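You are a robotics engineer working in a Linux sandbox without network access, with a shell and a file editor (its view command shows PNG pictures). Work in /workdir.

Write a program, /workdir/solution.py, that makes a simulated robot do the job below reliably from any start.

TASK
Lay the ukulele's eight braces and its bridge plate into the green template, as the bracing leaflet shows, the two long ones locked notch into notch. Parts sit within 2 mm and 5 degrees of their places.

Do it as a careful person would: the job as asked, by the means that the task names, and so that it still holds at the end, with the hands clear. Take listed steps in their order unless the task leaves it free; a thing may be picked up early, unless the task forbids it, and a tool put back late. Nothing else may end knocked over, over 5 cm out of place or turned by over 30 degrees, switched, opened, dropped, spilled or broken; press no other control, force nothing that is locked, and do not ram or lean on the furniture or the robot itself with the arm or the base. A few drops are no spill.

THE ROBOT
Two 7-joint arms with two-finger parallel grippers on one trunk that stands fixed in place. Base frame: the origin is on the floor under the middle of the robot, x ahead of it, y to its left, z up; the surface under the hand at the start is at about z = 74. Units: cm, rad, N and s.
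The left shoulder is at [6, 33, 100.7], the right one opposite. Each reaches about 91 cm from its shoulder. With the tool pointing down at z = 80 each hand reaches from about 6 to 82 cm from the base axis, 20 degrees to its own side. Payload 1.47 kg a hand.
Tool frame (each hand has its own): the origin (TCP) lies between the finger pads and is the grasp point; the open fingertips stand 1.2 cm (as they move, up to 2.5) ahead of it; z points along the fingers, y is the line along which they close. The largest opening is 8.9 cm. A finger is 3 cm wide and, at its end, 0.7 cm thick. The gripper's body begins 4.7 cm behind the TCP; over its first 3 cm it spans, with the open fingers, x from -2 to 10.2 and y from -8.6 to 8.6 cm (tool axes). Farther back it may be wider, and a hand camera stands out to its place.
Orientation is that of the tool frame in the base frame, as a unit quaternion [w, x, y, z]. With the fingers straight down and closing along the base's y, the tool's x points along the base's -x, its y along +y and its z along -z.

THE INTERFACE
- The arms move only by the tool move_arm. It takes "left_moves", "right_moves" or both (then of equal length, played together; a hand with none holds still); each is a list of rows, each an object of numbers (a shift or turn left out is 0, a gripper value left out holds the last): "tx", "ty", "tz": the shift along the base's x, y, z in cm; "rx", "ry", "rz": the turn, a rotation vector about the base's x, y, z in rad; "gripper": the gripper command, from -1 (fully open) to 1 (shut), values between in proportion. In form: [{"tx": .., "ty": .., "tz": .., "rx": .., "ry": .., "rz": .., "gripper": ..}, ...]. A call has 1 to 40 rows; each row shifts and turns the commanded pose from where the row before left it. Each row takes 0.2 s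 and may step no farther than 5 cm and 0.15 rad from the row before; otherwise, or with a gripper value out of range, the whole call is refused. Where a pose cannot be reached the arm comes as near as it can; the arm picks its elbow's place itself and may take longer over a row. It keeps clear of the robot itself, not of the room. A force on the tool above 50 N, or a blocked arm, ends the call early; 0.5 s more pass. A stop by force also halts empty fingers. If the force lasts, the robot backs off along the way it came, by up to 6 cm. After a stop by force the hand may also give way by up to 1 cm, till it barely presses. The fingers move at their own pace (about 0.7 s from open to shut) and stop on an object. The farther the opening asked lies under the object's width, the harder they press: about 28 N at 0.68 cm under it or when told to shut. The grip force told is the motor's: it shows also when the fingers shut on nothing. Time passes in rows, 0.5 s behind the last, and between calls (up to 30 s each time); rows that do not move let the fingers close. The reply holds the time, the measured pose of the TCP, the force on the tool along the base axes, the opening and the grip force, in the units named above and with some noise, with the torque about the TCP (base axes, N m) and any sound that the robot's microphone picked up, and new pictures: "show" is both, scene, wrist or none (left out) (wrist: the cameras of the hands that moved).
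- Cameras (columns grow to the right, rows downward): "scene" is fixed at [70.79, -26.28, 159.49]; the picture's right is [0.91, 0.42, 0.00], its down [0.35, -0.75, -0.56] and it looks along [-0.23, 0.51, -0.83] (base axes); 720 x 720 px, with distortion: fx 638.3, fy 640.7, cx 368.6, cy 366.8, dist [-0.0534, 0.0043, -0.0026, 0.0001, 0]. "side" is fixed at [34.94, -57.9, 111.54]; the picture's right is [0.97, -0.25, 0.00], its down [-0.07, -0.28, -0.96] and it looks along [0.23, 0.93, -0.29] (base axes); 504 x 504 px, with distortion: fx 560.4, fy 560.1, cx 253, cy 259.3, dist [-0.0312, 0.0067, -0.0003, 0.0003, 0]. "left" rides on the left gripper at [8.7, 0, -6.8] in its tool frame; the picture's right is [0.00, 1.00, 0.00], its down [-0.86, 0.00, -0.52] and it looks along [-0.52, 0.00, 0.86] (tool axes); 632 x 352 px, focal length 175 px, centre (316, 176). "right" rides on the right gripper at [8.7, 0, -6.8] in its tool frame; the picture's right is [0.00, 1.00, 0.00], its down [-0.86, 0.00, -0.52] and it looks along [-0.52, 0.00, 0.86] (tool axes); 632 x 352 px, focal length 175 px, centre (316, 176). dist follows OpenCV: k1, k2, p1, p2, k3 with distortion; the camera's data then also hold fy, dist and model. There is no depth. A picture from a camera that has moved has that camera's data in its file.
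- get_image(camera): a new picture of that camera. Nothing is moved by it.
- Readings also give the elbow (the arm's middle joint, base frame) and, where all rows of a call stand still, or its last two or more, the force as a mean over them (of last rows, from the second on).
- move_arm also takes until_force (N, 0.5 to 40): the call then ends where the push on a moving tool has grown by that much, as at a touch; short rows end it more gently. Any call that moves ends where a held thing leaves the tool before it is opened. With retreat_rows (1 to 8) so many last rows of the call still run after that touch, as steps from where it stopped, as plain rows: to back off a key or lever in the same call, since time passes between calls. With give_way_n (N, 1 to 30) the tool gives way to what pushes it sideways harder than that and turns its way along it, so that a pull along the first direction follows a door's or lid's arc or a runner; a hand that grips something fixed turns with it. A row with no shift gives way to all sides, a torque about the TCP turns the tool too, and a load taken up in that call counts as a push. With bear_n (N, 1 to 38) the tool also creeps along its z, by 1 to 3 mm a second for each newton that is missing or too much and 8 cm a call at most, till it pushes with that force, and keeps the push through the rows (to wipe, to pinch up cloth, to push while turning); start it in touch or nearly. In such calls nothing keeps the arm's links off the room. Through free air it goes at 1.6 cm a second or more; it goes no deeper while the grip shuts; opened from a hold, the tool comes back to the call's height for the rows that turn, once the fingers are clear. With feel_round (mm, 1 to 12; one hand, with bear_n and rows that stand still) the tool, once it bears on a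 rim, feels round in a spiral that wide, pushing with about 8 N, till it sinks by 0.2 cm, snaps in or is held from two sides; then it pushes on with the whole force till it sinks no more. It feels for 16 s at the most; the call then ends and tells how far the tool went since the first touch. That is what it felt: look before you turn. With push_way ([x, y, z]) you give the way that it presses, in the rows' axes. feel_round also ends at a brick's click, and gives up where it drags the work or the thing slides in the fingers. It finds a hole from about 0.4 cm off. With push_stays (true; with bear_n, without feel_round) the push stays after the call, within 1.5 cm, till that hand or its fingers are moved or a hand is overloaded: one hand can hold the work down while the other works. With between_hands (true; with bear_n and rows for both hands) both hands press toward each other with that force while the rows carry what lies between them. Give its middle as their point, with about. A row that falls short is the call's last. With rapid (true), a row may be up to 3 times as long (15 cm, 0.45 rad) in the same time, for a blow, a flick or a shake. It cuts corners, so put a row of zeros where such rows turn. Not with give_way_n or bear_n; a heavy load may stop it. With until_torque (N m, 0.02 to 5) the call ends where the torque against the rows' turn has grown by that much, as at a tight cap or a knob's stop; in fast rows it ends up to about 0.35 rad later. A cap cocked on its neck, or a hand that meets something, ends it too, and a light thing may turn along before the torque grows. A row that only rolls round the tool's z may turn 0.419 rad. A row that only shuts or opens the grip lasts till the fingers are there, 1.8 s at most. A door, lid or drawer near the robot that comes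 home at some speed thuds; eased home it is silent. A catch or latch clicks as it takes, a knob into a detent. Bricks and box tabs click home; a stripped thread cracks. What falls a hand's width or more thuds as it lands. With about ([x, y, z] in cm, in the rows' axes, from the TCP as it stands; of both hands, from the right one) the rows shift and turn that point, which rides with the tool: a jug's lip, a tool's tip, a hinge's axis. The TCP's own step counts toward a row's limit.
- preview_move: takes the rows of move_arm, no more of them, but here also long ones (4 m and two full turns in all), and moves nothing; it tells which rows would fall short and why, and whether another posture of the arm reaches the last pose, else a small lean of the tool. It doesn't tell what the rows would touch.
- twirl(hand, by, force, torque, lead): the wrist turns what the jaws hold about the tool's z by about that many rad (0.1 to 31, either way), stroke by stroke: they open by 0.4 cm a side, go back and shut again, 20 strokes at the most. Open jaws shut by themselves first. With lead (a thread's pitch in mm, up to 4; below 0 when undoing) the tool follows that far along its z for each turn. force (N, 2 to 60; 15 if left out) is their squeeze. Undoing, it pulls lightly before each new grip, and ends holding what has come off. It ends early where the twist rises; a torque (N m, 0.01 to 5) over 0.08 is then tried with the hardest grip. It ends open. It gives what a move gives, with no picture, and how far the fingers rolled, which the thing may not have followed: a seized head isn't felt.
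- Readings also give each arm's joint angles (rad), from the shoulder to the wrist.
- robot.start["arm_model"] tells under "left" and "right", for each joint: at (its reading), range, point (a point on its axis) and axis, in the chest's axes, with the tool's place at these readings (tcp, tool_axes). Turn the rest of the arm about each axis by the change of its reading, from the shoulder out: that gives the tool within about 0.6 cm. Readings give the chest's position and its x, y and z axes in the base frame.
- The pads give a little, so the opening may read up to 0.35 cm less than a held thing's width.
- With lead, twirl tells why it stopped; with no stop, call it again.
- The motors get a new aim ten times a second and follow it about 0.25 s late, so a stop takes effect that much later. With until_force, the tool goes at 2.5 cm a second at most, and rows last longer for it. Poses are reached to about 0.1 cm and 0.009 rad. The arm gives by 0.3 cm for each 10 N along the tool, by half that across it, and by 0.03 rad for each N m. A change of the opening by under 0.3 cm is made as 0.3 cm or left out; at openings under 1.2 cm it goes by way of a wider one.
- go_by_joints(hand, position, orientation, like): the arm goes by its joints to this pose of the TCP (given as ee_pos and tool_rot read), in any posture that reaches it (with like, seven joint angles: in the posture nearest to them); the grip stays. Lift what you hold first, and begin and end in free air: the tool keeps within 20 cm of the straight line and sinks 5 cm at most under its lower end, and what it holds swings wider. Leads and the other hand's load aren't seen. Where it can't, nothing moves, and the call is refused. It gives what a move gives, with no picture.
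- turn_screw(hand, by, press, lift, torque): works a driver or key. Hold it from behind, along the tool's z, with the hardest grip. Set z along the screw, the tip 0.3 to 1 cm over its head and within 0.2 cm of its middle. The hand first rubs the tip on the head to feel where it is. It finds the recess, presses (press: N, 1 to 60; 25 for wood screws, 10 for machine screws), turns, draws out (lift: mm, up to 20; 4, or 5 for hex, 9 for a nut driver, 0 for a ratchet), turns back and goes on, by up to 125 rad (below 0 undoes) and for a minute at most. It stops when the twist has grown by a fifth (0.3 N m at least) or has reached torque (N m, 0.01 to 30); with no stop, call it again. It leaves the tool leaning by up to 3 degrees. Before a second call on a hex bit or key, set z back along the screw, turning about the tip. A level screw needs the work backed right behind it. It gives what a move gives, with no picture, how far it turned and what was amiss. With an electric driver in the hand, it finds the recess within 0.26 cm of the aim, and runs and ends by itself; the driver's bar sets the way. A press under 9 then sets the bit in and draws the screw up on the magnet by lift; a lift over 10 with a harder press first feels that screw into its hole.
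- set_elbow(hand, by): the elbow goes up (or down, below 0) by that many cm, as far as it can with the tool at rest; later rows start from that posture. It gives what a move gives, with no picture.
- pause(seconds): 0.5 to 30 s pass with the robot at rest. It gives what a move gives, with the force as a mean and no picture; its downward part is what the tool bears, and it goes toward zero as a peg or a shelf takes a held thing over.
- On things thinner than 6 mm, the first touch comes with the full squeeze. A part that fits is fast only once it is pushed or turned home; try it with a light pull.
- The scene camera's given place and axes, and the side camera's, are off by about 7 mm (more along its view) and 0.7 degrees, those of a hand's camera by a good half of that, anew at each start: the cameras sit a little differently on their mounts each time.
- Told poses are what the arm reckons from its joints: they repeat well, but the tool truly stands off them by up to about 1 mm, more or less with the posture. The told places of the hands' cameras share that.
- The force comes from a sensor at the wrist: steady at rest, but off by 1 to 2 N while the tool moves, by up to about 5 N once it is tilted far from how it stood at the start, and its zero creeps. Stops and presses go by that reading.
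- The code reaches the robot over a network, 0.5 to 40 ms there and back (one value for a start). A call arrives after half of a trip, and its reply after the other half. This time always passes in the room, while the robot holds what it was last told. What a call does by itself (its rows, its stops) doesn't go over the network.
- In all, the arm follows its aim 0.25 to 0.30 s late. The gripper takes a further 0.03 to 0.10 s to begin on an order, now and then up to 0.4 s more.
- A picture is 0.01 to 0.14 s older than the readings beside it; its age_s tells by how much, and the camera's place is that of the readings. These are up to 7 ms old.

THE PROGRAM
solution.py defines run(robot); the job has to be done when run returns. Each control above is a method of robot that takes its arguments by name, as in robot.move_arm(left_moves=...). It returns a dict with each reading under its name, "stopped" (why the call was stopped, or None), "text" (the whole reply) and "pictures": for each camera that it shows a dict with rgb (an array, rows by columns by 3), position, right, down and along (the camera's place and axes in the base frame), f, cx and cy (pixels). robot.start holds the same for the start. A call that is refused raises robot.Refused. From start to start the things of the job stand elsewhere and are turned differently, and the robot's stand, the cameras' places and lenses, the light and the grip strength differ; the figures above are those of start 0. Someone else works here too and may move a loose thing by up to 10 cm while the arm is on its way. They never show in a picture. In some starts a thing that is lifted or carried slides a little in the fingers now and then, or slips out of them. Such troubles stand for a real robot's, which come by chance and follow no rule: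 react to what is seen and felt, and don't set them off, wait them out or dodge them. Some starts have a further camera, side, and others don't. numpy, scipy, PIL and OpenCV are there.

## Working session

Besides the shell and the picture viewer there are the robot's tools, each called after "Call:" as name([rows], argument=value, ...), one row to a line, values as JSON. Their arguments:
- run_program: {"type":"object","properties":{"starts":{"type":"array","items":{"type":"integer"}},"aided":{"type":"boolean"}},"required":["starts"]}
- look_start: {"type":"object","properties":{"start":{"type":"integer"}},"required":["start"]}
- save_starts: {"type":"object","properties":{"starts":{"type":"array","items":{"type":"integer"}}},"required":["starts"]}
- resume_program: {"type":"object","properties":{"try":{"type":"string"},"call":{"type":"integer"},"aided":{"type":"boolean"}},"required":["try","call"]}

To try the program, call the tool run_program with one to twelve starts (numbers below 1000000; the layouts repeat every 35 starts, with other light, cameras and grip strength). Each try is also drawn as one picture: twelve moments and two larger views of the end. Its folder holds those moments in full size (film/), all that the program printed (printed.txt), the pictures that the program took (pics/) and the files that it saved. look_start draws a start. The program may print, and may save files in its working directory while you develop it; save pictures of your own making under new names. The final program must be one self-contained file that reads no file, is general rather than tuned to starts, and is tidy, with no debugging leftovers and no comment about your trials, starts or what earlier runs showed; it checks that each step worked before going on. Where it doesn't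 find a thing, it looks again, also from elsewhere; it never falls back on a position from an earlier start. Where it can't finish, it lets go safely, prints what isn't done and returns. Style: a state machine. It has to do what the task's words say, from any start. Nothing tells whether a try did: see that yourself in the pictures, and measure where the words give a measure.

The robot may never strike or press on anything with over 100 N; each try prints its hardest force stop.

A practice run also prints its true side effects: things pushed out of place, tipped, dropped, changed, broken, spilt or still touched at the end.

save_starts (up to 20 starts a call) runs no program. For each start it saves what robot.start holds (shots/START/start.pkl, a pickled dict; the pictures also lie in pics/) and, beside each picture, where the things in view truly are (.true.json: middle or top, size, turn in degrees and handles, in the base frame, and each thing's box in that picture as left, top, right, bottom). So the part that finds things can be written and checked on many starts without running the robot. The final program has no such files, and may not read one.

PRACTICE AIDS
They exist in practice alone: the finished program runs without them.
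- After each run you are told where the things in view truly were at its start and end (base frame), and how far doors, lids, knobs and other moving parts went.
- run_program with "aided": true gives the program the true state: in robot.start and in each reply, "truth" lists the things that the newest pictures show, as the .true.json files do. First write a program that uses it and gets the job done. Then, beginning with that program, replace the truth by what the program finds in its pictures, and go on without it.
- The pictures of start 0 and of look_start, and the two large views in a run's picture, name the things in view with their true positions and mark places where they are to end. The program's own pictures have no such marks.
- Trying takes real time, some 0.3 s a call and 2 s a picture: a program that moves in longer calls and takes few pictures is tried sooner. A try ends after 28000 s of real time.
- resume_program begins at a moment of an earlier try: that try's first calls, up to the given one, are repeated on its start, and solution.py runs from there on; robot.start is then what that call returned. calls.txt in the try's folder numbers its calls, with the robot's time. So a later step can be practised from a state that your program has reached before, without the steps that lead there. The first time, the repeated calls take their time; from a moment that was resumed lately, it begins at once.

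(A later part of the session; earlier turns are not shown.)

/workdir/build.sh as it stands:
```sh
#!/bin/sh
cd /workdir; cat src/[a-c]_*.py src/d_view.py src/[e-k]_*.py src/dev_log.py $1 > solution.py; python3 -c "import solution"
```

```bash
cd /workdir; sed -n 1,380p src/h_job.py
```

```text
# ---------------------------------------------------------------- the job

TABLE_GUESS = 74.0
DRAG_PRESS = 10.0
KINDS = (LOWER, NECK, TRANSVERSE, PLATE, LONG_TONE, SHORT_TONE, FINGER)     # UPPER has LOWER's outline

# Poses of the hands, and places of the camera that looks for the template, in the base frame.
RIGHT_PARKED = (np.array([42.0, -42.0, 95.0]), rad(-90), (0.0, 0.0))
LEFT_READY = (np.array([52.0, 30.0, 97.0]), rad(-180), (0.0, 0.0))
FIRST_LOOKS = ((70.0, 28.0, 102.0), (68.0, 40.0, 99.0), (68.0, 15.0, 99.0), (58.0, 28.0, 105.0))

# Places of the camera, from the template's middle: x, y, z, and the hand's yaw and pitch in degrees.
OVER_TEMPLATE = ((-6, 5, 19, -45, 0), (6, 5, 19, -135, 0), (3, 0, 21, -180, 25),
                 (6, -6, 19, -225, 0), (-6, -6, 19, -310, 0))
LEFT_SURVEY = ((2, -17, 24, -225, 20), (-18, -10, 22, -90, 15), (-18, 16, 22, -90, 15), (0, 26, 22, -90, 20))
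RIGHT_OVER_TEMPLATE = ((-8, -14, 22, -90, 20), (-6, -16, 20, -135, 25))
RIGHT_SURVEY = ((14, -30, 21, -160, 20), (-10, -28, 22, -90, 20))
INSPECTION = ((-3, -9, 15, -135, 10), (3, 0, 15, -135, 10), (0, 9, 15, -90, 10))


def bearing(force):
    return {"bear_n": force, "push_way": [0, 0, -1]}


def by_outline(kind):
    """The kind as which a part is first seen."""
    return LOWER if kind.standing.notch else kind.standing


def pinched(part, tool):
    """The part in the tool frame, once the fingers have centred it and squared it between them."""
    frame = tool.relative(part.frame)
    index = int(np.argmax(np.abs(frame.axes[1, :2])))            # 0 where it is held by its ends
    across = frame.axes[:, index] * np.sign(frame.axes[1, index])
    axes = turn(np.cross(across, [0, 1, 0]) / np.sinc(np.arccos(min(across[1], 1)) / np.pi)) @ frame.axes
    middle = frame.into(np.zeros(3)) * [index, 0, 0] + UP * part.kind.height / 2
    return Part(part.kind, Frame(frame.out(middle) * [1, 0, 1] - axes @ middle, axes))


class GiveUp(Exception):
    """The job cannot be finished."""


class Job:
    """A state machine: each state is a method that returns the next one."""

    def __init__(self, robot):
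        self.robot = robot
        self.left, self.right = Arm(robot, "left"), Arm(robot, "right")
        self.arm = self.left           # the one at work; the other is parked
        self.template = self.room = self.rest = None
        self.loose = []                # parts outside their slots, as last seen
        self.laid = {}                 # slot: part
        self.doubtful = []             # slots whose parts are to be felt again
        self.searched = []             # places that were looked at in vain
        self.blocked = []              # places on the table that proved to be taken
        self.slot = self.part = self.grasp = None
        self.attempts = Counter()

    # ---- keeping track

    @property
    def seat(self):
        return seat_of(self.room, self.slot)

    def count(self, what, limit):
        """How often this has been tried before; gives up beyond the limit."""
        self.attempts[self.slot, what] += 1
        if self.attempts[self.slot, what] > limit:
            raise GiveUp(f"could not {what}")
        return self.attempts[self.slot, what] - 1

    def over_slot(self, frame):
        off = self.seat.relative(frame)
        return np.linalg.norm(off.origin[:2]) < 1.5 and abs(wrap(off.yaw, np.pi)) < 0.3

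    def others(self):
        """All things but the part in work."""
        things = [part for part in self.loose if part is not self.part] + list(self.laid.values())
        return things + [self.rest] * (self.rest is not None)

    def missing(self, kind):
        known = sum(by_outline(part.kind) is by_outline(kind) for part in self.loose + list(self.laid.values()))
        return known < sum(by_outline(slot.kind) is by_outline(kind) for slot in SLOTS)

    def is_new(self, part):
        return not any(overlap(part, old) for old in self.loose)

    def note(self, parts):
        """Takes newly seen parts into the list, in place of what was believed to lie there."""
        for part in parts:
            for old in [old for old in self.loose if overlap(old, part)]:
                if old.notch_known and part.kind.notch:
                    part.kind, part.notch_known = old.kind, True
                    if part.frame.axes[:, 0] @ old.frame.axes[:, 0] < 0:
                        part.frame = part.frame.half_turned()
                self.loose.remove(old)
            self.loose.append(part)
            if part.kind is PLATE and part.frame.origin[2] > self.room.table + 0.4:
                self.rest = Part(REST, Frame.level(part.frame.origin, self.room.table, part.frame.yaw))

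    def doubt_near(self, part):
        """Laid parts near this one may have been disturbed."""
        self.doubtful = [slot for slot in reversed(SLOTS) if slot in self.laid and (
            slot in self.doubtful or part.distance(self.laid[slot].points()).min() < 2.0)]

    def shun(self, grasp):
        self.room.shunned += (grasp,)

    # ---- moving and looking

    def parking_pose(self, arm):
        x, y, _ = self.template.origin
        return (np.array([x - 6, y + 10, 92.0]), rad(-90), (0.0, 0.0)) if arm is self.left else RIGHT_PARKED

    def use(self, hand):
        arm = self.left if hand == "left" else self.right
        if arm is not self.arm:
            self.reach(self.parking_pose(self.arm))
            self.arm = arm
        return arm

    def travel(self, pose, **options):
        """Goes to a pose through free air, keeping the elbow upright. False if the hand did not get there."""
        arm, (p, yaw, tilt) = self.arm, pose
        if self.room and p[1] > self.room.wall - 18 and abs(wound(arm.hand, p, yaw) - arm.yaw) > 0.6:
            x, _, z = self.template.origin                       # a long turn swings the elbow out: not by the wall
            stop = np.array([min(p[0], x - 4), self.room.wall - 24, z + 12])
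            if in_reach(arm.hand, stop, yaw, tilt):
                self.travel((stop, yaw, tilt))
        route = clear_route(self.room, arm, pose) if self.room else [arm.pose, pose]
        if arm.askew() and np.linalg.norm(arm.tilt) < 1.0 and (self.room is None or self.room.clearance(
                Frame(route[0][0], arm.R).out(hand_points(round(arm.opening, 1))), []) > 1.5):
            arm.move(route.pop(0))
            arm.set_posture(*arm.pose)
        arrived = arm.move(*route, **options) and arm.off_aim() < 0.6
        if arm.off_aim() > 0.2:
            arm.resync()
        return arrived

    def reach(self, pose, **options):
        """Travels to a pose; failing that, once more from open air and in a fresh posture."""
        if self.travel(pose, **options):
            return True
        print("NOT ARRIVED", self.arm.p, pose, self.arm.reply["text"][:200])  # dev
        hub = self.template.out(np.array(HUB[self.arm.hand]) + 13 * UP)
        self.arm.back_off(2.0)
        if self.travel((hub, self.arm.yaw, (0.0, 0.0))):
            self.arm.set_posture(hub, self.arm.yaw)
        return self.travel(pose, **options)

    def view(self):
        if self.arm.hand not in self.arm.reply["pictures"]:
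            self.arm.send([{}], show="wrist")
        return View(self.arm)

    def look(self, camera, yaw, pitch):
        """A view from that place of the camera."""
        tilt = (0.0, pitch)
        self.travel((camera - attitude(yaw, tilt) @ CAMERA_ON_TOOL, yaw, tilt), rest=1, show="wrist")
        return self.view()

    def survey(self, places, again=0):
        """Views from places round the template, each time from a little elsewhere and with the hand turned."""
        origin = self.template.origin + again * np.array([-1.5, -1.0, 2.0])
        return [self.look(origin + place, rad(yaw - 30 * again * np.sign(yaw + 180)), rad(pitch))
                for *place, yaw, pitch in places]

    def look_at(self, part, height, aside):
        """A view of a part from above it or beside it, by whichever hand gets there best."""
        target, options = part.middle, []
        camera = at(target[:2] + aside * unit(part.frame.yaw + np.pi / 2), target[2] + height)
        for hand, yaw, pitch in product(("left", "right"), rad(np.arange(-180, 180, 15)), rad([0, 15, 30, 45])):
            arm, axes = self.left if hand == "left" else self.right, attitude(yaw, (0.0, pitch))
            p = camera - axes @ CAMERA_ON_TOOL
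            x, y, z = (target - camera) @ axes @ turn([0.0, -0.545, 0.0])
            if in_reach(hand, p, yaw, (0.0, pitch)) and 0.1 * z < x < 0.7 * z and abs(y) < 1.3 * z:
                points = p + hand_points(0.0) @ axes.T
                if min(self.room.clearance(points, self.loose), points[:, 2].min() - self.room.table) > 1.0:
                    cost = 0.3 * abs(wound(hand, p, yaw) - arm.yaw) + abs(x / z - 0.4) + abs(y / z) + pitch
                    cost += 0.06 * part.kind.length * abs(np.cos(yaw - part.frame.yaw))  # the picture is wide
                    options.append((cost + 5 * (arm is not self.arm), hand, yaw, pitch))
        if not options:
            return None
        _, hand, yaw, pitch = min(options)
        if self.use(hand).opening > 0.2:
            self.arm.set_opening(0.0)
        return self.look(camera, yaw, pitch)

    def balance_white(self, views):
        x, y, _ = self.template.origin
        colours, seen = Plan(x - 32, x - 16, y - 35, y + 25, TABLE_GUESS, 0.5).paint(views)
        if seen.any():
            grey = np.median(colours[seen], 0) / self.arm.white_balance
            self.arm.white_balance = grey.mean() / grey

    # ---- states: measuring the place of work

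    def get_ready(self):
        for arm, pose in ((self.right, RIGHT_PARKED), (self.left, LEFT_READY)):
            arm.set_posture(*pose)
            arm.set_opening(0.0)
        return self.locate_template

    def locate_template(self):
        camera = FIRST_LOOKS[self.count("find the template", len(FIRST_LOOKS))]
        self.template = find_template(self.look(np.array(camera), rad(-180), 0.0), TABLE_GUESS + TEMPLATE_OVER_TABLE)
        return self.measure_template if self.template else self.locate_template

    def measure_template(self):
        """Feels the template's height, and fits its place and the left camera's mounting to five views."""
        arm, views = self.arm, self.survey(OVER_TEMPLATE, self.count("measure the template", 3))
        self.balance_white(views)
        spot = self.template.out(np.array([-5.5, 0.5, tip_ahead(0.0)]))
        arm.move((spot + 6 * UP, rad(-270), (0.0, 0.0)), (spot + 1.5 * UP,))
        felt = arm.feel(-3.0 * UP, force=3)
        self.template.origin[2] = arm.p[2] - tip_ahead(0.0)
        arm.shift(12 * UP)
        template = calibrate(views, self.template, [1, 1, 1e-3, 1e-5, 1e-5, 0.05]) if felt else None
        if template is None:
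            return self.measure_template
        self.template = template
        return partial(self.measure_room, views)

    def measure_room(self, views):
        around = self.survey(LEFT_SURVEY, self.count("see the wall and the leaflet", 3))
        table = self.template.origin[2] - TEMPLATE_OVER_TABLE
        wall = find_wall(around[-1], self.template, table)
        leaflet = find_leaflet(views[1:4] + around[:1], self.template, table)
        if wall is None or leaflet is None:
            return partial(self.measure_room, self.survey(OVER_TEMPLATE, 1))
        self.room = Room(self.template, wall, leaflet)
        self.note(find_parts(views + around, self.room, KINDS))
        return self.measure_right_camera

    def measure_right_camera(self):
        self.use("right")
        for again in range(3):
            views = self.survey(RIGHT_OVER_TEMPLATE, again)
            self.balance_white(views)
            if calibrate(views, self.template, [1e-3, 1e-3, 1e-3, 1e-5, 1e-5, 1e-4]):
                break
        parts = find_parts(views + self.survey(RIGHT_SURVEY), self.room, KINDS)
        self.note([part for part in parts if part.middle[1] < self.template.origin[1] - 20 or self.is_new(part)])
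        return self.take_stock

    def take_stock(self):
        """Looks over the table once more for parts that the hands may have hidden."""
        for hand, places in (("right", RIGHT_SURVEY), ("left", LEFT_SURVEY)):
            if any(self.missing(kind) for kind in KINDS):
                self.use(hand)
                self.note(list(filter(self.is_new, find_parts(self.survey(places, 1), self.room, KINDS))))
        return self.next_slot

    # ---- states: finding the part

    def next_slot(self):
        self.part, self.searched, self.room.shunned = None, [], ()
        if self.doubtful:
            self.slot = self.doubtful.pop(0)
            return self.press
        self.slot = next((slot for slot in SLOTS if slot not in self.laid), None)
        return self.find_part if self.slot else self.inspect

    def find_part(self):
        kind = self.slot.kind
        fits = [part for part in self.loose if part.kind is kind
                or (by_outline(part.kind) is by_outline(kind) and not part.notch_known)]
        if not fits:
            return self.search
        self.part = min(fits, key=lambda part: (not part.stray, not part.notch_known,
                                                np.linalg.norm(part.middle - SHOULDER["left"])))
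        if self.part.glimpsed:
            return self.examine
        unsure = self.part.kind.notch and not self.part.notch_known and not self.part.stray
        return self.find_notch if unsure else self.choose_grasp

    def newcomers(self, views, kind):
        """The parts of that kind that the views show and that are not known yet. The other parts are noted."""
        parts = [part for part in find_parts(views, self.room, KINDS + postures(kind)[1:])
                 if part.kind is PLATE or not (self.rest and overlap(part, self.rest))]
        new = [part for part in parts if by_outline(part.kind) is kind
               and not any(by_outline(old.kind) is kind and overlap(old, part) for old in self.loose)]
        settled = [old for old in self.loose if not (old.glimpsed or old.stray or old.kind.toppled)]
        besides = [part for part in parts if part not in new and not part.kind.toppled]
        for part in besides:
            part.glimpsed = not any(by_outline(old.kind) is part.kind and overlap(old, part) for old in settled)
        self.note(besides)
        return new

    def leads(self, kind, again):
        """Looks over the whole table for a part of that kind, and then for anything that might be one."""
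        views, hints = [], []
        for hand, places in (("left", OVER_TEMPLATE[1::3] + LEFT_SURVEY), ("right", RIGHT_SURVEY)):
            self.use(hand).set_opening(0.0)
            seen = self.survey(places, again)
            yield from self.newcomers(seen, kind)
            views += seen
        for view in views:
            rest = unexplained(view, self.room, kind, self.others())
            hints += likely_places([rest], kind, view.camera.origin, 20.0, [self.room.table + 2.0])
        for _, frame in sorted(hints, key=lambda hint: -hint[0]):
            yield Part(kind, frame)

    def search(self):
        """Follows up the best lead to the part that has not been tried yet."""
        kind = by_outline(self.slot.kind)
        again = self.count("find the " + self.slot.kind.name, 8) % 3
        if not self.missing(kind):               # one cross brace was taken for the other
            for part in self.loose:
                part.notch_known = False
            return self.find_part
        for part in self.leads(kind, again):
            if all(np.linalg.norm((part.middle - place)[:2]) > 3.0 for place in self.searched):
                self.part = part
                self.loose.append(part)
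                self.searched.append(part.middle)
                return self.examine
        self.searched = []
        return self.search

    def examine(self, unseen_from=None):
        """The part may not be as it was believed to lie: looks at that place from above and from both sides."""
        self.count("keep track of the " + self.slot.kind.name, 20)
        believed, kind, self.part = self.part, by_outline(self.part.kind), None
        self.loose.remove(believed)
        views, found = [], []
        for height, aside in ((21.0, 0.0), (15.0, 9.0), (15.0, -9.0)):
            view = self.look_at(found[0] if found else believed, height, aside)
            if view:
                views.append(view)
                found += [part for part in self.newcomers([view], kind)
                          if np.linalg.norm(part.middle - believed.middle) < 14.0]
        part = next(filter(None, (true_posture(views, self.room, part) for part in found)), None)
        if part:
            part = level_or_propped(views, self.room, part, self.others())
        elif views:
            part = find_stray(views, self.room, kind, believed.middle, self.others())
        if unseen_from and not (part and np.linalg.norm(part.middle - believed.middle) > 1.0):
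            self.shun(unseen_from)
        if part and part.stray:
            self.loose.append(part)
            self.doubt_near(part)
        elif part:
            self.note([part])
            return self.next_slot if self.doubtful else self.find_part
        elif self.over_slot(believed.frame) and not believed.stray:      # it may have fallen in
            return partial(self.press, suspect=True)
        return self.find_part

    def find_notch(self):
        """Tells the two cross braces apart, and which way round they lie."""
        again = self.count("make out the notch", 12) % 3
        side = np.sign(self.part.frame.into(self.template.origin)[1])
        for aside in (11.0, -11.0, 7.0, -7.0):
            view = self.look_at(self.part, 14.0 + again, side * aside)
            if view is None:
                continue
            part = fit_part([view], self.part, ON_A_LEVEL, (5, 3, 2), [self.room.table_mask(view)])
            top, under = notch_side(view, part, "top"), notch_side(view, part, "under")
            print("notch", round(top, 2), round(under, 2), round(part.certainty(1), 2))  # dev
            if part.score > 0.6 and max(abs(top), abs(under)) > 0.25:
                self.part.kind = LOWER if abs(top) > abs(under) else UPPER
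                self.part.frame = part.frame if max(top, under, key=abs) > 0 else part.frame.half_turned()
                self.part.notch_known = True
                return self.find_part
        return self.examine

    # ---- states: getting hold of it

    def choose_grasp(self):
        self.count("get a hold on the " + self.slot.kind.name, 20)
        room, part, things = self.room, self.part, self.others()
        if self.rest and not part.stray and self.rest.distance(part.frame.out(np.array([2.0, 0.0, -0.1]))) < 0:
            things.remove(self.rest)             # the plate lies on it
        if part.stray:
            best = stray_grasp(room, part, things)
        else:
            best = direct_grasp(room, part, self.slot, things, self.laid.values())
```

```bash
cd /workdir; sed -n 380,730p src/h_job.py
```

```text
            best = direct_grasp(room, part, self.slot, things, self.laid.values())
        self.grasp = (best or end_grasp(room, part, things) or any_grasp(room, part, things)
                      or any_drag(room, part, things) or any_grasp(room, part, things, tight=True))
        if self.grasp is None:
            room.shunned = ()
            return self.examine
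        return self.approach

    def approach(self):
        """Brings the hand short of the grasp, and measures the part again from there."""
        grasp, part = self.grasp, self.part
        self.use(grasp.hand)
        short = replace(grasp, p=grasp.backed_off(LOOK_FROM)) if part.stray else grasp.lookout(self.room, part)
        if not self.reach(short.pose, opening=grasp.opening, rest=1, show="wrist"):
            self.shun(grasp)
            return self.choose_grasp
        if not part.stray:
            view = self.view()
            masks = [self.room.table_mask(view)]
            fit = fit_part([view], part, ON_A_LEVEL, (8, 5, 3, 2), masks)
            print("off", part.frame.into(fit.frame.origin)[:2].round(1), round(fit.certainty(1), 2), end=" ")  # dev
            if fit.certainty(1) < 0.5:           # it has been moved, or this is a poor view of it
                return partial(self.examine, grasp)
            self.grasp, part.frame = grasp.carried(part.frame, fit.frame), fit.frame
        if grasp.drag is None:
            return self.take
        return self.push if grasp.run_up else self.drag

    def descend(self, above, below):
        """Comes down to the grasp and feels on; how high over it the fingers have ended."""
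        arm, grasp = self.arm, self.grasp
        arm.move((grasp.backed_off(LOOK_FROM), grasp.yaw, grasp.tilt), (grasp.backed_off(2.4),))
        if arm.move((grasp.backed_off(above),), step=0.5, until_force=6) and above:
            arm.feel(grasp.p - below * UP - arm.aim)
        off = arm.p - grasp.p
        print("down", off.round(2), end=" ")  # dev
        return off[2] if np.linalg.norm(off[:2]) < 0.4 else np.inf

    def missed(self):
        self.shun(self.grasp)
        self.arm.move((self.grasp.backed_off(LOOK_FROM),), step=2.5)
        return self.examine

    def push(self):
        """Pushes the part along its length toward the open."""
        arm, grasp, frame = self.arm, self.grasp, self.part.frame
        if self.descend(0.6, 0.3) > 0.25:
            return self.missed
        start, way = at(grasp.p, arm.p[2] + 0.12), frame.axes[:, 0] * np.sign(frame.axes[:, 0] @ grasp.drag)
        if not arm.move((start,), (start + (grasp.run_up + grasp.drag @ way) * way,), step=0.4, until_force=10):
            self.shun(grasp)
        print("PUSH", grasp.drag.round(1), round(grasp.run_up, 1), (arm.p - start).round(1), arm.force)  # dev
        self.part.frame = Frame(frame.origin + max((arm.p - start) @ way - grasp.run_up, 0.0) * way, frame.axes)
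        behind = arm.p - 0.4 * way
        arm.move((behind,), (behind - LOOK_FROM * arm.R[:, 2],), step=1.5)
        return self.choose_grasp

    def drag(self):
        """Draws the part toward the open with the fingertips on its top, as long as they stay on it."""
        arm, shift = self.arm, self.grasp.drag
        if abs(self.descend(0.8, 0.6)) > 0.35:
            return self.missed
        start, stretches = arm.p, int(np.ceil(np.linalg.norm(shift) / 2.0))
        for _ in range(3):
            if arm.force[2] < DRAG_PRESS - 1.5:
                arm.shift(-0.045 * (DRAG_PRESS - arm.force[2]) * UP, step=0.1, rest=2)
        print("N%.1f" % arm.force[2], end=" ")  # dev
        for _ in range(stretches):
            moved = arm.shift(shift / stretches, step=0.25, rest=2, until_force=DRAG_PRESS)
            print("n%.1f" % arm.force[2], end=" ")  # dev
            sideways = abs((arm.p - start) @ self.part.frame.axes[:, 1])
            if not moved or arm.force[2] < 0.4 * DRAG_PRESS or sideways > 3 * self.part.kind.width:
                break
        print("DRAG", shift.round(1), (arm.p - start).round(1), arm.force)  # dev
        self.part.frame = Frame(self.part.frame.origin + (arm.p - start) * [1, 1, 0], self.part.frame.axes)
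        over = at(arm.p, arm.p[2] + 1.0)
        arm.move((over,), (over - 3.5 * arm.R[:, 2],), step=1.0)
        return self.choose_grasp

    def take(self):
        arm, part = self.arm, self.part
        if part.stray:
            high = self.descend(1.0, 0.6 if part.kind is PLATE else 0.2) - 0.2
        elif part.kind is PLATE or self.grasp.by_ends:           # too thin, unless the fingertips are right down
            high = self.descend(0.6, 0.3)
        else:
            high = self.descend(0.0, 0.0)
        if high > 0.3:
            return self.missed
        arm.set_opening(0.0)
        width = part.kind.length if self.grasp.by_ends else part.kind.width
        if arm.opening < 0.2 and part.kind is PLATE and self.over_slot(part.frame):      # it lies flush
            return self.release
        if arm.opening < 0.2 or (abs(arm.opening - width + 0.1) > 0.3 and not part.stray):
            print("WRONG WIDTH", arm.opening)  # dev
            arm.set_opening(self.grasp.opening)
            return self.missed
        arm.held = pinched(part, arm.frame)
        arm.shift(2.0 * UP, step=1.0)
        if not self.grasp.direct:
            return self.set_aside
        return self.hand_over if part.kind.toppled else self.align

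    def dropped(self):
        """The part has left the fingers."""
        arm = self.arm
        fell = arm.frame.then(arm.held.frame)
        self.part.kind, self.part.notch_known, arm.held = arm.held.kind, False, None
        on_board = outside_board(self.template, fell.origin) < 0
        self.part.frame = Frame.level(fell.origin, self.template.origin[2] if on_board else self.room.table, fell.yaw)
        arm.set_opening(self.grasp.opening)
        arm.back_off(LOOK_FROM)
        return self.examine

    def set_aside(self, before=0.0):
        """Puts the part down on the open table, to be taken afresh."""
        self.count("put the " + self.slot.kind.name + " down", 12)
        arm, part, things = self.arm, self.part, self.others() + self.blocked
        there = parking_place(self.room, arm, self.slot, things, self.laid.values())
        if there is None:
            raise GiveUp("no room to put the " + part.kind.name + " down")
        p, yaw, tilt = pose_of(there.frame.then(arm.held.frame.inverse()))
        p[2] = max(p[2], self.room.table - (finger_points(arm.opening) @ attitude(yaw, tilt)[2]).min())
        if not self.reach((p + 2.0 * UP, yaw, tilt)):
            self.blocked.append(there)
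            return self.set_aside
        if arm.move((p + 0.9 * UP,), step=0.5, until_force=5):
            arm.feel(-1.8 * UP, force=3)
        print("aside", (arm.p - p).round(2), end=" ")  # dev
        high = arm.p[2] - p[2]
        if high > 0.35 + 0.5 * part.stray:       # something lies there, or the part has slid down in the fingers
            self.blocked.append(there)
            arm.shift(2.0 * UP)
            if abs(high - before) > 0.2:
                return partial(self.set_aside, high)
            arm.feel(-2.5 * UP, force=3)
        unsure = part.stray or part.kind is not there.kind
        part.kind, part.frame = there.kind, there.frame
        arm.let_go(0.6)
        arm.back_off(LOOK_FROM)
        if unsure:
            return self.examine
        return self.next_slot if self.doubtful else self.find_part

    def hand_over(self):
        """Stands a toppled brace up: each hand leans by half the turn, and it goes from one to the other."""
        giver = self.arm
        along = giver.held.frame.into(np.zeros(3))[0]
        offered, grasp, held = meeting(self.room, giver.held.kind, giver.hand, along)
        if not self.reach(pose_of(offered.then(giver.held.frame.inverse()))):
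            return self.set_aside
        taker = self.arm = self.left if grasp.hand == "left" else self.right
        self.grasp = grasp = replace(grasp, p=grasp.p + giver.frame.then(giver.held.frame).origin - offered.origin)
        arrived = self.reach((grasp.backed_off(8.0), grasp.yaw, grasp.tilt), opening=grasp.opening)
        met = arrived and abs(self.descend(0.0, 0.0)) < 0.25
        if met:
            taker.set_opening(0.0)
            met = abs(taker.opening - held.kind.width + 0.1) < 0.3
        print("MET", met, taker.opening, taker.force, taker.reply["text"][:150])  # dev
        if met:
            giver.let_go(0.5)
            taker.held, self.part.notch_known = held, False
        else:
            taker.set_opening(grasp.opening)
        self.arm, busy = (giver, taker) if met else (taker, giver)
        self.arm.back_off(9.0)
        self.use(busy.hand)
        return self.set_aside

    # ---- states: laying it

    def align(self):
        """Carries the part over its slot."""
        arm, seat = self.arm, self.seat
        self.count("lay the " + self.slot.kind.name, 8)
        way = seating(self.room, self.part, self.grasp, self.slot, self.laid.values())
        if way is None:
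            return self.set_aside
        if way.axes[:, 0] @ seat.axes[:, 0] < 0:
            arm.held = arm.held.half_turned()
        over = seat.nudged([0, 0, CARRY_OVER_TEMPLATE + SLOT_DEPTH, 0, 0, 0])
        if not self.reach(pose_of(over.then(arm.held.frame.inverse())), rest=1):
            return self.set_aside
        return {PLATE: self.lay_plate, UPPER: self.lock}.get(self.slot.kind, self.insert)

    def in_slot(self):
        """Where the held part is, from its seat."""
        return self.seat.into(self.arm.frame.then(self.arm.held.frame).origin)

    def touch_down(self, x, y, roll, pitch):
        """Lowers the held part, off its seat by x and y and at that lean, till it touches."""
        arm = self.arm
        height = 0.9 + pitch * self.slot.kind.length / 2
        start = self.seat.nudged([x, y, height + 0.3, -roll, pitch, 0])
        arm.move(pose_of(start.then(arm.held.frame.inverse())), step=1.5)
        lag = self.in_slot() - self.seat.into(start.origin)
        arm.shift(-self.seat.axes @ lag * [1, 1, 0] - 0.3 * UP)
        arm.feel(-(height + 0.3) * UP)
        self.report("A")  # dev

    def rock(self, pitch, shift, **options):
        """Brings the part to that pitch with no roll, turning it about its leading end."""
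        arm = self.arm
        nose = arm.held.frame.nudged([self.slot.kind.length / 2, 0, 0, 0, 0, 0])
        now = Frame(arm.aim, attitude(arm.yaw, arm.tilt)).then(nose)
        lean = turn_of(now.axes.T @ self.seat.axes @ turn([0.0, pitch, 0.0]))
        frames = [Frame(now.origin + t * self.seat.axes @ shift, now.axes @ turn(t * lean)) for t in (1 / 3, 2 / 3, 1)]
        arm.move(*[pose_of(frame.then(nose.inverse())) for frame in frames], step=0.1, rest=2, **options)
        self.report("R")  # dev

    def settle(self, pitch, height, force):
        """Swings the part's tail to and fro, first toward the slot's middle, till it lies no higher than that."""
        arm, half = self.arm, self.slot.kind.length / 2
        way = -np.copysign(0.18, self.in_slot()[1])
        for aside in (way, way, -3 * way, -way):
            if self.in_slot()[2] > height:
                arm.held.frame = arm.held.frame.nudged([0, -aside, 0, 0, 0, aside / half])
                print("W%+.2f" % aside, end=" ")  # dev
                self.rock(pitch, [0.0, 0.0, 0.0], **bearing(force))
        return self.in_slot()[2] <= height

    def insert(self):
        """Sets one lower corner into the slot, slides to the slot's side and end, and lays the part down."""
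        arm, kind, side, (x, y, _) = self.arm, self.slot.kind, self.slot.side, self.seat.axes.T
        roll, pitch = min(0.2, 0.15 / kind.width), np.clip(0.45 / kind.length, 0.035, 0.1)
        self.touch_down(-0.6, -0.2 * side, roll * side, pitch)
        if not arm.slide(1.0 * side * y, 0.25, force=6, **bearing(3)):
            return self.withdraw
        self.report("B")  # dev
        self.rock(pitch, [0.0, -0.04 * side, 0.0], **bearing(4))
        if not arm.slide((1.3 if kind is FINGER else 1.5) * x, 0.65, force=6, **bearing(3)):
            return self.withdraw
        self.report("D")  # dev
        self.rock(0.0, [-0.04, 0.0, 0.0], **bearing(7))
        return self.release if self.settle(0.0, 0.2, 5) else self.withdraw

    def lock(self):
        """Finds the slot's end with the brace's tip, high over the lower one, and swings it down into the notch."""
        arm, (x, y, _) = self.arm, self.seat.axes.T
        self.touch_down(-0.6, -0.2, 0.2, 0.165)
        arm.shift(-0.15 * UP)
        if not arm.slide(1.1 * y, 0.3):
            return self.withdraw
        self.report("B")  # dev
        self.rock(0.165, [0.0, -0.04, -0.12])
        if not arm.slide(1.5 * x, 0.65, force=3):
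            return self.withdraw
        self.report("D")  # dev
        self.rock(0.08, [0.04, 0.0, 0.0])
        self.rock(0.035, [0.0, 0.0, 0.0], **bearing(3))
        if not self.settle(0.035, 0.48, 3):      # notch into notch
            return self.withdraw
        self.rock(0.0, [0.0, 0.0, 0.0], **bearing(3))
        self.rock(0.0, [-0.04, 0.0, 0.0], **bearing(7))
        return self.release if self.settle(0.0, 0.2, 5) else self.withdraw

    def lay_plate(self):
        """Lets the plate tip into its slot from behind, and pushes it home with one finger."""
        arm, short = self.arm, 0.55
        self.touch_down(0.0, -short, 0.0, 0.0)
        tips, arm.held = arm.p[2] - tip_ahead(arm.opening) - self.template.origin[2], None
        skimming = at(arm.aim, arm.p[2] + 0.1 - np.clip(tips, 0.0, 0.1))
        arm.move((skimming,), opening=PLATE.width + 2 * RELEASE_GAP, rest=3)
        arm.feel((RELEASE_GAP + short + 0.3) * self.seat.axes[:, 1], force=4, step=0.1)
        return self.release

    def withdraw(self):
        """The part has not gone in: lifts it out to take it afresh."""
        self.arm.resync()
        self.arm.shift(2.5 * UP, step=0.3)
        self.doubt_near(Part(self.slot.kind, self.seat))
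        return self.set_aside

    def release(self):
        if self.arm.held:
            self.arm.let_go(RELEASE_GAP)
        self.arm.shift(LOOK_FROM * UP, step=2.0)
        self.loose.remove(self.part)
        return self.press

    def press(self, suspect=False):
        """Feels whether the part's top is at its height. If not, or if it is suspect, it is to be laid afresh."""
        arm, kind, seat = self.use("left"), self.slot.kind, self.seat
        along = {LOWER: 1.5, UPPER: NOTCH_AT}.get(kind, 0.0)
        spot = seat.out(np.array([along, -0.3 * (kind is PLATE), kind.height + tip_ahead(0.0)]))
        touch = min((Grasp("left", spot, seat.yaw + flip, (0.0, 0.0), 0.0) for flip in (0.0, np.pi)),
                    key=lambda one: abs(wound("left", spot, one.yaw) - arm.yaw) + 9 * (not one.reachable()))
        self.reach((spot + 2.2 * UP, touch.yaw, touch.tilt), opening=0.0, rest=2)
        if arm.move((spot + 0.7 * UP,), step=0.5, until_force=5):
            arm.feel(-1.3 * UP, force=3)
        high = arm.p[2] - spot[2]
        print("PRESS %.2f" % high)  # dev
        arm.shift(LOOK_FROM * UP)
        if abs(high) < 0.15 and not suspect:
            self.laid[self.slot] = Part(kind, seat)
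            return self.next_slot
        if kind is LOWER and SLOTS[1] in self.laid:          # the upper one has to come out first
            self.doubtful.append(self.slot)
            self.slot, high = SLOTS[1], 0.0
        self.laid.pop(self.slot, None)
        self.part = Part(self.slot.kind, self.seat.nudged([0, 0, max(high, 0.0), 0, 0, 0]), stray=True)
        self.loose.append(self.part)
        self.doubt_near(self.part)
        return self.choose_grasp if -0.15 < high < 0.6 else self.examine

    def inspect(self, suspects=()):
        """Looks whether each part lies in its slot. One that twice seems not to is laid afresh."""
        self.use("left")
        views = self.survey(INSPECTION, self.count("confirm that all parts lie in their slots", 8) % 2)
        wrong = [slot for slot in reversed(SLOTS) if not lies_so(views, self.laid[slot], self.laid.values())]
        self.slot = next((slot for slot in wrong if slot in suspects), None)
        if self.slot:
            self.count("seat the " + self.slot.kind.name, 2)
            return partial(self.press, suspect=True)
        return partial(self.inspect, wrong) if wrong else None

    def report(self, tag):  # dev
        print(tag, *["%.2f" % v for v in self.in_slot()], "F%.0f,%.0f,%.0f" % tuple(self.seat.axes.T @ self.arm.force), end=" | ")  # dev

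    def finish(self):
        """Puts down what is still held, and takes the hands out of the way."""
        arm = self.arm
        if arm.held:
            width, arm.held = arm.held.kind.width, None
            arm.feel((self.room.table - arm.p[2]) * UP, force=4, step=0.3)
            arm.set_opening(width + 1.0)
            arm.back_off(LOOK_FROM)
        if self.room:
            self.reach(self.parking_pose(arm))


def run(robot):
    job = Job(robot)
    state = job.get_ready
    while state:
        try:
            state = state()
        except Slipped:
            state = job.dropped
        except (GiveUp, robot.Refused, ValueError, cv2.error) as reason:
            print(f"Not done: {reason}. Not laid:", ", ".join(slot.kind.name for slot in SLOTS if slot not in job.laid))
            state = None
    job.finish()
```

```bash
cd /workdir; cat w/t23.py; time python3 w/t23.py src > w/after2.txt 2>&1; cat w/after2.txt
```

```text
# planning over all layouts; argv[1] = source dir
import sys
exec(open('/workdir/w/lib.py').read().replace('/workdir/src/','/workdir/%s/'%sys.argv[1]))
D=pickle.load(open('/workdir/w/layouts.pkl','rb'))
for s in range(35):
    (t,w,l,ly),P=D[s]; room=Room(Frame(t,np.eye(3)),w,Frame(l,about_z(ly))); P=[Part(KN[n],Frame(o,about_z(y))) for n,o,y in P]; laid=[]; out=[]
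    for slot in SLOTS:
        part=min([p for p in P if p.kind is slot.kind],key=lambda p:np.linalg.norm(p.middle-SHOULDER['left'])); P.remove(part) if 0 else None
        P=[p for p in P if p is not part]; things=[p for p in P if not(slot.kind is PLATE and p.kind is REST)]+laid; seq=''
        for _ in range(4):
            g=direct_grasp(room,part,slot,things,laid)
            if g: seq+='D%.1f'%((g.opening-part.kind.width)/2)*(seq!='' or g.opening<part.kind.width+1.1); break
            for tag,f in(('E',end_grasp),('A',any_grasp),('M',any_drag),('T',partial(any_grasp,tight=True))):
                g=f(room,part,things)
                if g: break
            if not g: seq+='NONE'; break
            if g.drag is None: seq+=tag+'(%d,%d)'%tuple(np.degrees(g.tilt))*(tag=='T' or bool(np.abs(g.tilt).max()>.01)); break
            seq+=('push' if getattr(g,'run_up',0) else 'drag')+'%.0f(%d,%d)'%(np.linalg.norm(g.drag),*np.degrees(g.tilt)); part=Part(part.kind,Frame(part.frame.origin+g.drag,part.frame.axes))
        if seq and seq!='A': out.append(slot.kind.name[:4]+':'+seq)
        laid.append(Part(slot.kind,seat_of(room,slot)))
    print(s,*out,flush=True)
0 uppe:D0.3
1 lowe:D0.4 fing:E
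2 lowe:D0.4 neck:D0.4 fing:E fing:E
3 neck:drag4(29,0)D0.6
4 lowe:A(-20,0) neck:D0.3 brid:A(0,-8)
5 lowe:A(-5,0) brid:A(0,-24)
6 neck:D0.3 shor:drag14(-40,40)A(-10,8)
7 shor:A(0,8)
8 neck:drag2(0,0)D0.6 fing:E
9 lowe:A(25,0) brid:A(0,-40) fing:E(0,-16)
10 lowe:D0.4 shor:D0.3 fing:E(0,-16)
11 neck:drag4(29,0)D0.6
12 lowe:A(10,0) fing:E fing:E(0,-32)
13 lowe:A(-25,0) neck:drag2(0,0)D0.6 fing:E(0,-16)
14 lowe:D0.3 brid:A(0,-24) fing:E fing:E
15 neck:D0.3 fing:E(0,-8) fing:E(0,-16)
16 lowe:A(-20,0) long:drag6(0,-10)D0.6
17 lowe:A(-25,0) shor:A(-5,0)
18 lowe:A(-10,0) brid:A(0,-16) fing:A(0,-32)
19 neck:drag4(-29,0)D0.6
20 uppe:D0.4 neck:D0.3 shor:A(0,24) fing:D0.4
21 lowe:A(-10,0) neck:drag4(0,0)D0.6 brid:A(0,-16)
22 shor:A(5,32)
23 lowe:A(20,-8) neck:D0.4 fing:E
24 lowe:D0.3 neck:D0.3 fing:E
25 neck:D0.3 fing:E
26 lowe:A(14,0) fing:E(0,-8)
27 lowe:D0.3 fing:E(0,32)
28 uppe:A(20,8) fing:E
29 lowe:A(10,8) fing:D0.4
30 lowe:D0.3 neck:D0.3 brid:A(0,-16) long:drag8(-10,0)A(-14,0)
31 lowe:A(-20,0) fing:A(0,24)
32 neck:drag4(-10,0)D0.6 brid:A(0,-16)
33 lowe:A(-14,0)
34 shor:A(-14,0) fing:E
real	1m17.758s
user	1m17.931s
sys	0m0.024s
```

```bash
cd /workdir; python3 w/t23.py src_bak7 > w/before2.txt 2>&1; diff w/before2.txt w/after2.txt; cat src/dev_log.py; cat w/sum.py
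```

```text
7c7
< 6 neck:D0.3 shor:drag12(-40,40)A(-14,0)
---
> 6 neck:D0.3 shor:drag14(-40,40)A(-10,8)
11c11
< 10 lowe:D0.4 shor:D0.4 fing:E(0,-16)
---
> 10 lowe:D0.4 shor:D0.3 fing:E(0,-16)
14c14
< 13 lowe:A(-25,0) neck:drag1(0,0)D0.3 fing:E(0,-16)
---
> 13 lowe:A(-25,0) neck:drag2(0,0)D0.6 fing:E(0,-16)
16,17c16,17
< 15 neck:D0.4 fing:E(0,-8) fing:E(0,-16)
< 16 lowe:A(-20,0) long:D0.4
---
> 15 neck:D0.3 fing:E(0,-8) fing:E(0,-16)
> 16 lowe:A(-20,0) long:drag6(0,-10)D0.6
21,22c21,22
< 20 neck:D0.3 shor:A(0,24) fing:D0.4
< 21 lowe:A(-10,0) neck:drag2(0,0)D0.6 brid:A(0,-16)
---
> 20 uppe:D0.4 neck:D0.3 shor:A(0,24) fing:D0.4
> 21 lowe:A(-10,0) neck:drag4(0,0)D0.6 brid:A(0,-16)
24,26c24,26
< 23 lowe:A(20,-8) fing:E
< 24 lowe:D0.3 neck:D0.4 fing:E
< 25 neck:D0.4 fing:E
---
> 23 lowe:A(20,-8) neck:D0.4 fing:E
> 24 lowe:D0.3 neck:D0.3 fing:E
> 25 neck:D0.3 fing:E
31c31
< 30 lowe:D0.3 neck:D0.4 brid:A(0,-16) long:drag6(-10,0)drag1(10,10)A(-10,0)
---
> 30 lowe:D0.3 neck:D0.3 brid:A(0,-16) long:drag8(-10,0)A(-14,0)
33c33
< 32 neck:drag3(0,0)D0.6 brid:A(0,-16)
---
> 32 neck:drag4(-10,0)D0.6 brid:A(0,-16)
35c35
< 34 shor:D0.3 fing:E
---
> 34 shor:A(-14,0) fing:E


# ---- development only
import pickle as _pk, time as _time, io as _io, builtins as _bi
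_out = _io.StringIO()
def print(*a, **k):
    _bi.print(*a, **k, file=_out)
    if a and str(a[0]).startswith('Not done'): _bi.print(*a)
_FIX = [LOWER, UPPER, NECK, TRANSVERSE, PLATE, LONG_TONE, SHORT_TONE, FINGER, REST] + list(SLOTS)
_FIX += [postures(k)[min(1, len(postures(k)) - 1)] for k in _FIX[:8]] + [postures(k)[-1] for k in _FIX[:8]]
def _dump(job):
    class P(_pk.Pickler):
        def persistent_id(s, o):
            if o is job.robot: return 'robot'
            if isinstance(o, dict) and 'pictures' in o: return 'reply'
            if isinstance(o, (Kind, Slot)): return next(i for i, f in enumerate(_FIX) if f is o)
            if isinstance(o, type) and o.__name__ in globals() and o.__module__ == __name__: return 'c' + o.__name__
    b = _io.BytesIO(); P(b).dump(job.__dict__); return b.getvalue()
def _undump(data, robot):
    class U(_pk.Unpickler):
        def persistent_load(s, i):
            return robot if i == 'robot' else robot.start if i == 'reply' else _FIX[i] if isinstance(i, int) else globals()[i[1:]]
    return U(_io.BytesIO(data)).load()
class _Proxy:
    def __init__(s, r):
        s.r = r; s.start = r.start; s.Refused = r.Refused; s.log = [('start', {}, dict(r.start), '')]; s.tag = ''; s.job = None; s.snap = {}; s.states = []
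    def __getattr__(s, n):
        f = getattr(s.r, n)
        def g(**k):
            t0 = _time.time()
            try:
                o = f(**k); o['real'] = _time.time() - t0
            except s.Refused as e:
                print('REFUSED', s.tag, n, str(e)[:150]); raise
            s.log.append((n, k, dict(o), s.tag)); s.snap[len(s.log) - 1] = _snap(s.job)
            if o.get('stopped') and (('until_force' not in k and 'bear_n' not in k) or 'left the tool' in o['stopped']): print('STOP', len(s.log) - 1, s.tag, o['stopped'][:110])
            return o
        return g
def _fr(f): return None if f is None else (f.origin.copy(), f.axes.copy())
def _pt(p): return None if p is None else (p.kind.name + (' inverted' if p.kind.inverted else ' lying' * bool(p.kind.toppled)), _fr(p.frame))
def _snap(j):
    return dict(cam={a.hand: (a.camera_error, a.white_balance) for a in (j.left, j.right)}, template=_fr(j.template),
                room=j.room and (j.room.wall, _fr(j.room.leaflet)), part=_pt(j.part), held=_pt(j.arm.held),
                seat=_fr(j.seat if j.slot else None), rest=_pt(j.rest), slot=SLOTS.index(j.slot) if j.slot else None,
                loose=[_pt(p) for p in j.loose], laid={SLOTS.index(k): _pt(p) for k, p in j.laid.items()})
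_RESUME = None
_init = Job.__init__
def _init2(self, robot):
    robot.job = self; _init(self, robot)
    if _RESUME:
        import base64
        name, data = _RESUME; d = _undump(base64.b64decode(data), robot); self.__dict__.update(d)
        self.left.read(robot.start); self.right.read(robot.start); self.get_ready = getattr(self, name)
Job.__init__ = _init2
def _cmp(what, job, frame):
    k = job.part.kind; c = frame.out(UP * k.height / 2); T = [t for t in job.arm.reply.get('truth', []) if t['name'] == k.name]
    if T:
        t = min(T, key=lambda t: np.linalg.norm(c - t['centre']))
        print(what, k.name[:8], *['%.1f' % v for v in (t['centre'] - c) @ frame.axes], 'yaw%.0f' % np.degrees(wrap(rad(t['yaw']) - frame.yaw, np.pi / 2)), 'tilt', t['tilt'], end='; ' if what == 'SEEN' else '\n')
_QUIET = 'get_ready locate_template take_stock measure_room measure_template measure_right_camera next_slot find_part find_notch choose_grasp approach take align insert lock lay_plate release press inspect finish'.split()
def _tagged(name, f):
    def g(self, *a, **kw):
        self.robot.tag = name
        self.robot.states.append((len(self.robot.log) - 1, name, _dump(self)))
        if name not in _QUIET: print('\n>', len(self.robot.log) - 1, name, self.part and self.part.kind.name[:10], end=' ')
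        r = f(self, *a, **kw)
        if name == 'align' and r != self.set_aside and 0: _cmp('HELD', self, self.arm.frame.then(self.arm.held.frame))
        if name == 'approach' and r in (self.take, self.drag, self.push): _cmp('SEEN', self, self.part.frame)
        if name == 'examine':
            for t in self.arm.reply.get('truth', []):
                if t['name'] == self.slot.kind.name: print('TRUE', t['centre'], t['yaw'], t['tilt'], end=' ')
            for q in self.loose:
                if by_outline(q.kind) is by_outline(self.slot.kind): print('FOUND', 'stray' * q.stray, 'inverted' if q.kind.inverted else 'lying' * bool(q.kind.toppled), q.middle.round(1), round(np.degrees(q.frame.yaw)), round(np.degrees(np.arccos(min(1, q.frame.axes[2, 2])))), round(q.certainty(1), 2), end=' ')
            print()
        return r
    return g
for _n in _QUIET + 'search examine missed push drag dropped set_aside hand_over withdraw'.split():
    setattr(Job, _n, _tagged(_n, getattr(Job, _n)))
_run = run
def run(robot):
    p = _Proxy(robot)
    try:
        _run(p)
    finally:
        open('dev.txt', 'w').write(_out.getvalue())
        _pk.dump(p.log, open('log.pkl', 'wb')); _pk.dump(p.snap, open('snap.pkl', 'wb')); _pk.dump(p.states, open('states.pkl', 'wb'))
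# short account of runs: only what is unusual
import sys,glob,re,pickle,numpy as np
SEAT={'lower cross brace':[(63.41,24.29,76.6,-45,360)],'upper cross brace':[(60.59,24.29,76.6,-135,360)],'transverse bar':[(62,36.66,76.65,0,180)],'neck brace':[(62,39.36,76.25,0,180)],'bridge plate':[(62,19.91,76.08,-90,360)],'long tone bar':[(61.6,14.73,76.5,-14,180)],'short tone bar':[(61.4,11.33,76.45,-14,180)],'finger brace':[(69.43,21.91,76.38,45,180),(54.57,21.91,76.38,135,180)]}
def verdict(d):
    log=pickle.load(open(d+'/log.pkl','rb')); S=pickle.load(open(d+'/snap.pkl','rb')); dy=5*((S[max(S)]['template'] or [[0,0]])[0][1]>28); bad=[]
    if not any('truth' in l[2] for l in log): return ''
    for n,seats in SEAT.items():
        T=next((T for l in log[::-1] for T in [[t for t in l[2].get('truth',[]) if t['name']==n]] if len(T)==len(seats)),[])
        for x,y,z,a,per in seats:
            t=min(T,key=lambda t:np.hypot(t['centre'][0]-x,t['centre'][1]-y-dy),default=None)
            if not t or np.linalg.norm(np.subtract(t['centre'],(x,y+dy,z)))>0.2 or t['tilt']>1 or abs((t['yaw']-a+per/2)%per-per/2)>3: bad.append((n,t and (t['centre'],t['yaw'],t['tilt'])))
    return 'BAD '+str(bad) if bad else 'ALL SEATED'
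for d in sorted(glob.glob(f'/workdir/runs/{sys.argv[1]}_*'),key=lambda d:int(d.split('start')[1])):
    t=open(d+'/dev.txt').read(); print('==',d.split('/')[-1],verdict(d))
    t=re.sub(r'notch [-\d. ]+\n','',t)
    t=re.sub(r'SEEN [a-z ]{8} (-?0\.[012] ){3}yaw-?[012] tilt 0; ','',t)
    t=re.sub(r'HELD [a-z ]{8} (-?0\.[012] ){3}yaw-?[012] tilt [0-3]\n','',t)
    t=re.sub(r'off \[ ?-?0\.[0-4]? +-?0\.[0-4]? ?\] (0\.[7-9]\d?|1\.0) ','',t)
    t=re.sub(r'down \[( *-?0\.([01]\d?)? *){3}\] ','',t)
    t=re.sub(r'aside \[( *-?0\.([01]\d?)? *){3}\] ','',t)
    t=re.sub(r'([ABRD] [-\d. ]+F[-\d,]+ \| )+PRESS -?0\.0\d\n','ok ',t)
    t=re.sub(r'INSPECT [a-z ]{5} (0\.[7-9]\d?|1\.0) \[( *-?0\.([012]\d?)? *){3}\] -?0\.\d [01]\.\d+\n','i',t)
    t=re.sub(r'time: [\d.]+\n(?:(?:left|right|lef|rig)[^\n]*\n?|l\n|r\n)*','',t)
    t=re.sub(r'A [-0-9. ]*F[-0-9,]* \| B[^\n]*\| R','A..R',t)
    t=t.replace('; the commanded pose is now the measured one','').replace('stopped in ','')
    t=re.sub(r'FOUND +\[[^\]]*\] -?\d+ 0 (1\.0|0\.[89]\d?) ?','F ',t)
    t=re.sub(r'\n> \d+ (set_aside|dropped|missed) [a-z ]{10}',lambda m:' <'+m[1][:4]+'>',t)
    L=re.sub(r'\n+','\n',t).strip().split('\n'); n=int(sys.argv[2]) if len(sys.argv)>2 else 16
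    print('\n'.join(l[:330] for l in L[:n])+('\n...%d more'%(len(L)-n))*(len(L)>n))
```

```bash
cd /workdir; ./build.sh; tail -3 solution.py
```

```text
    finally:
        open('dev.txt', 'w').write(_out.getvalue())
        _pk.dump(p.log, open('log.pkl', 'wb')); _pk.dump(p.snap, open('snap.pkl', 'wb')); _pk.dump(p.states, open('states.pkl', 'wb'))
```

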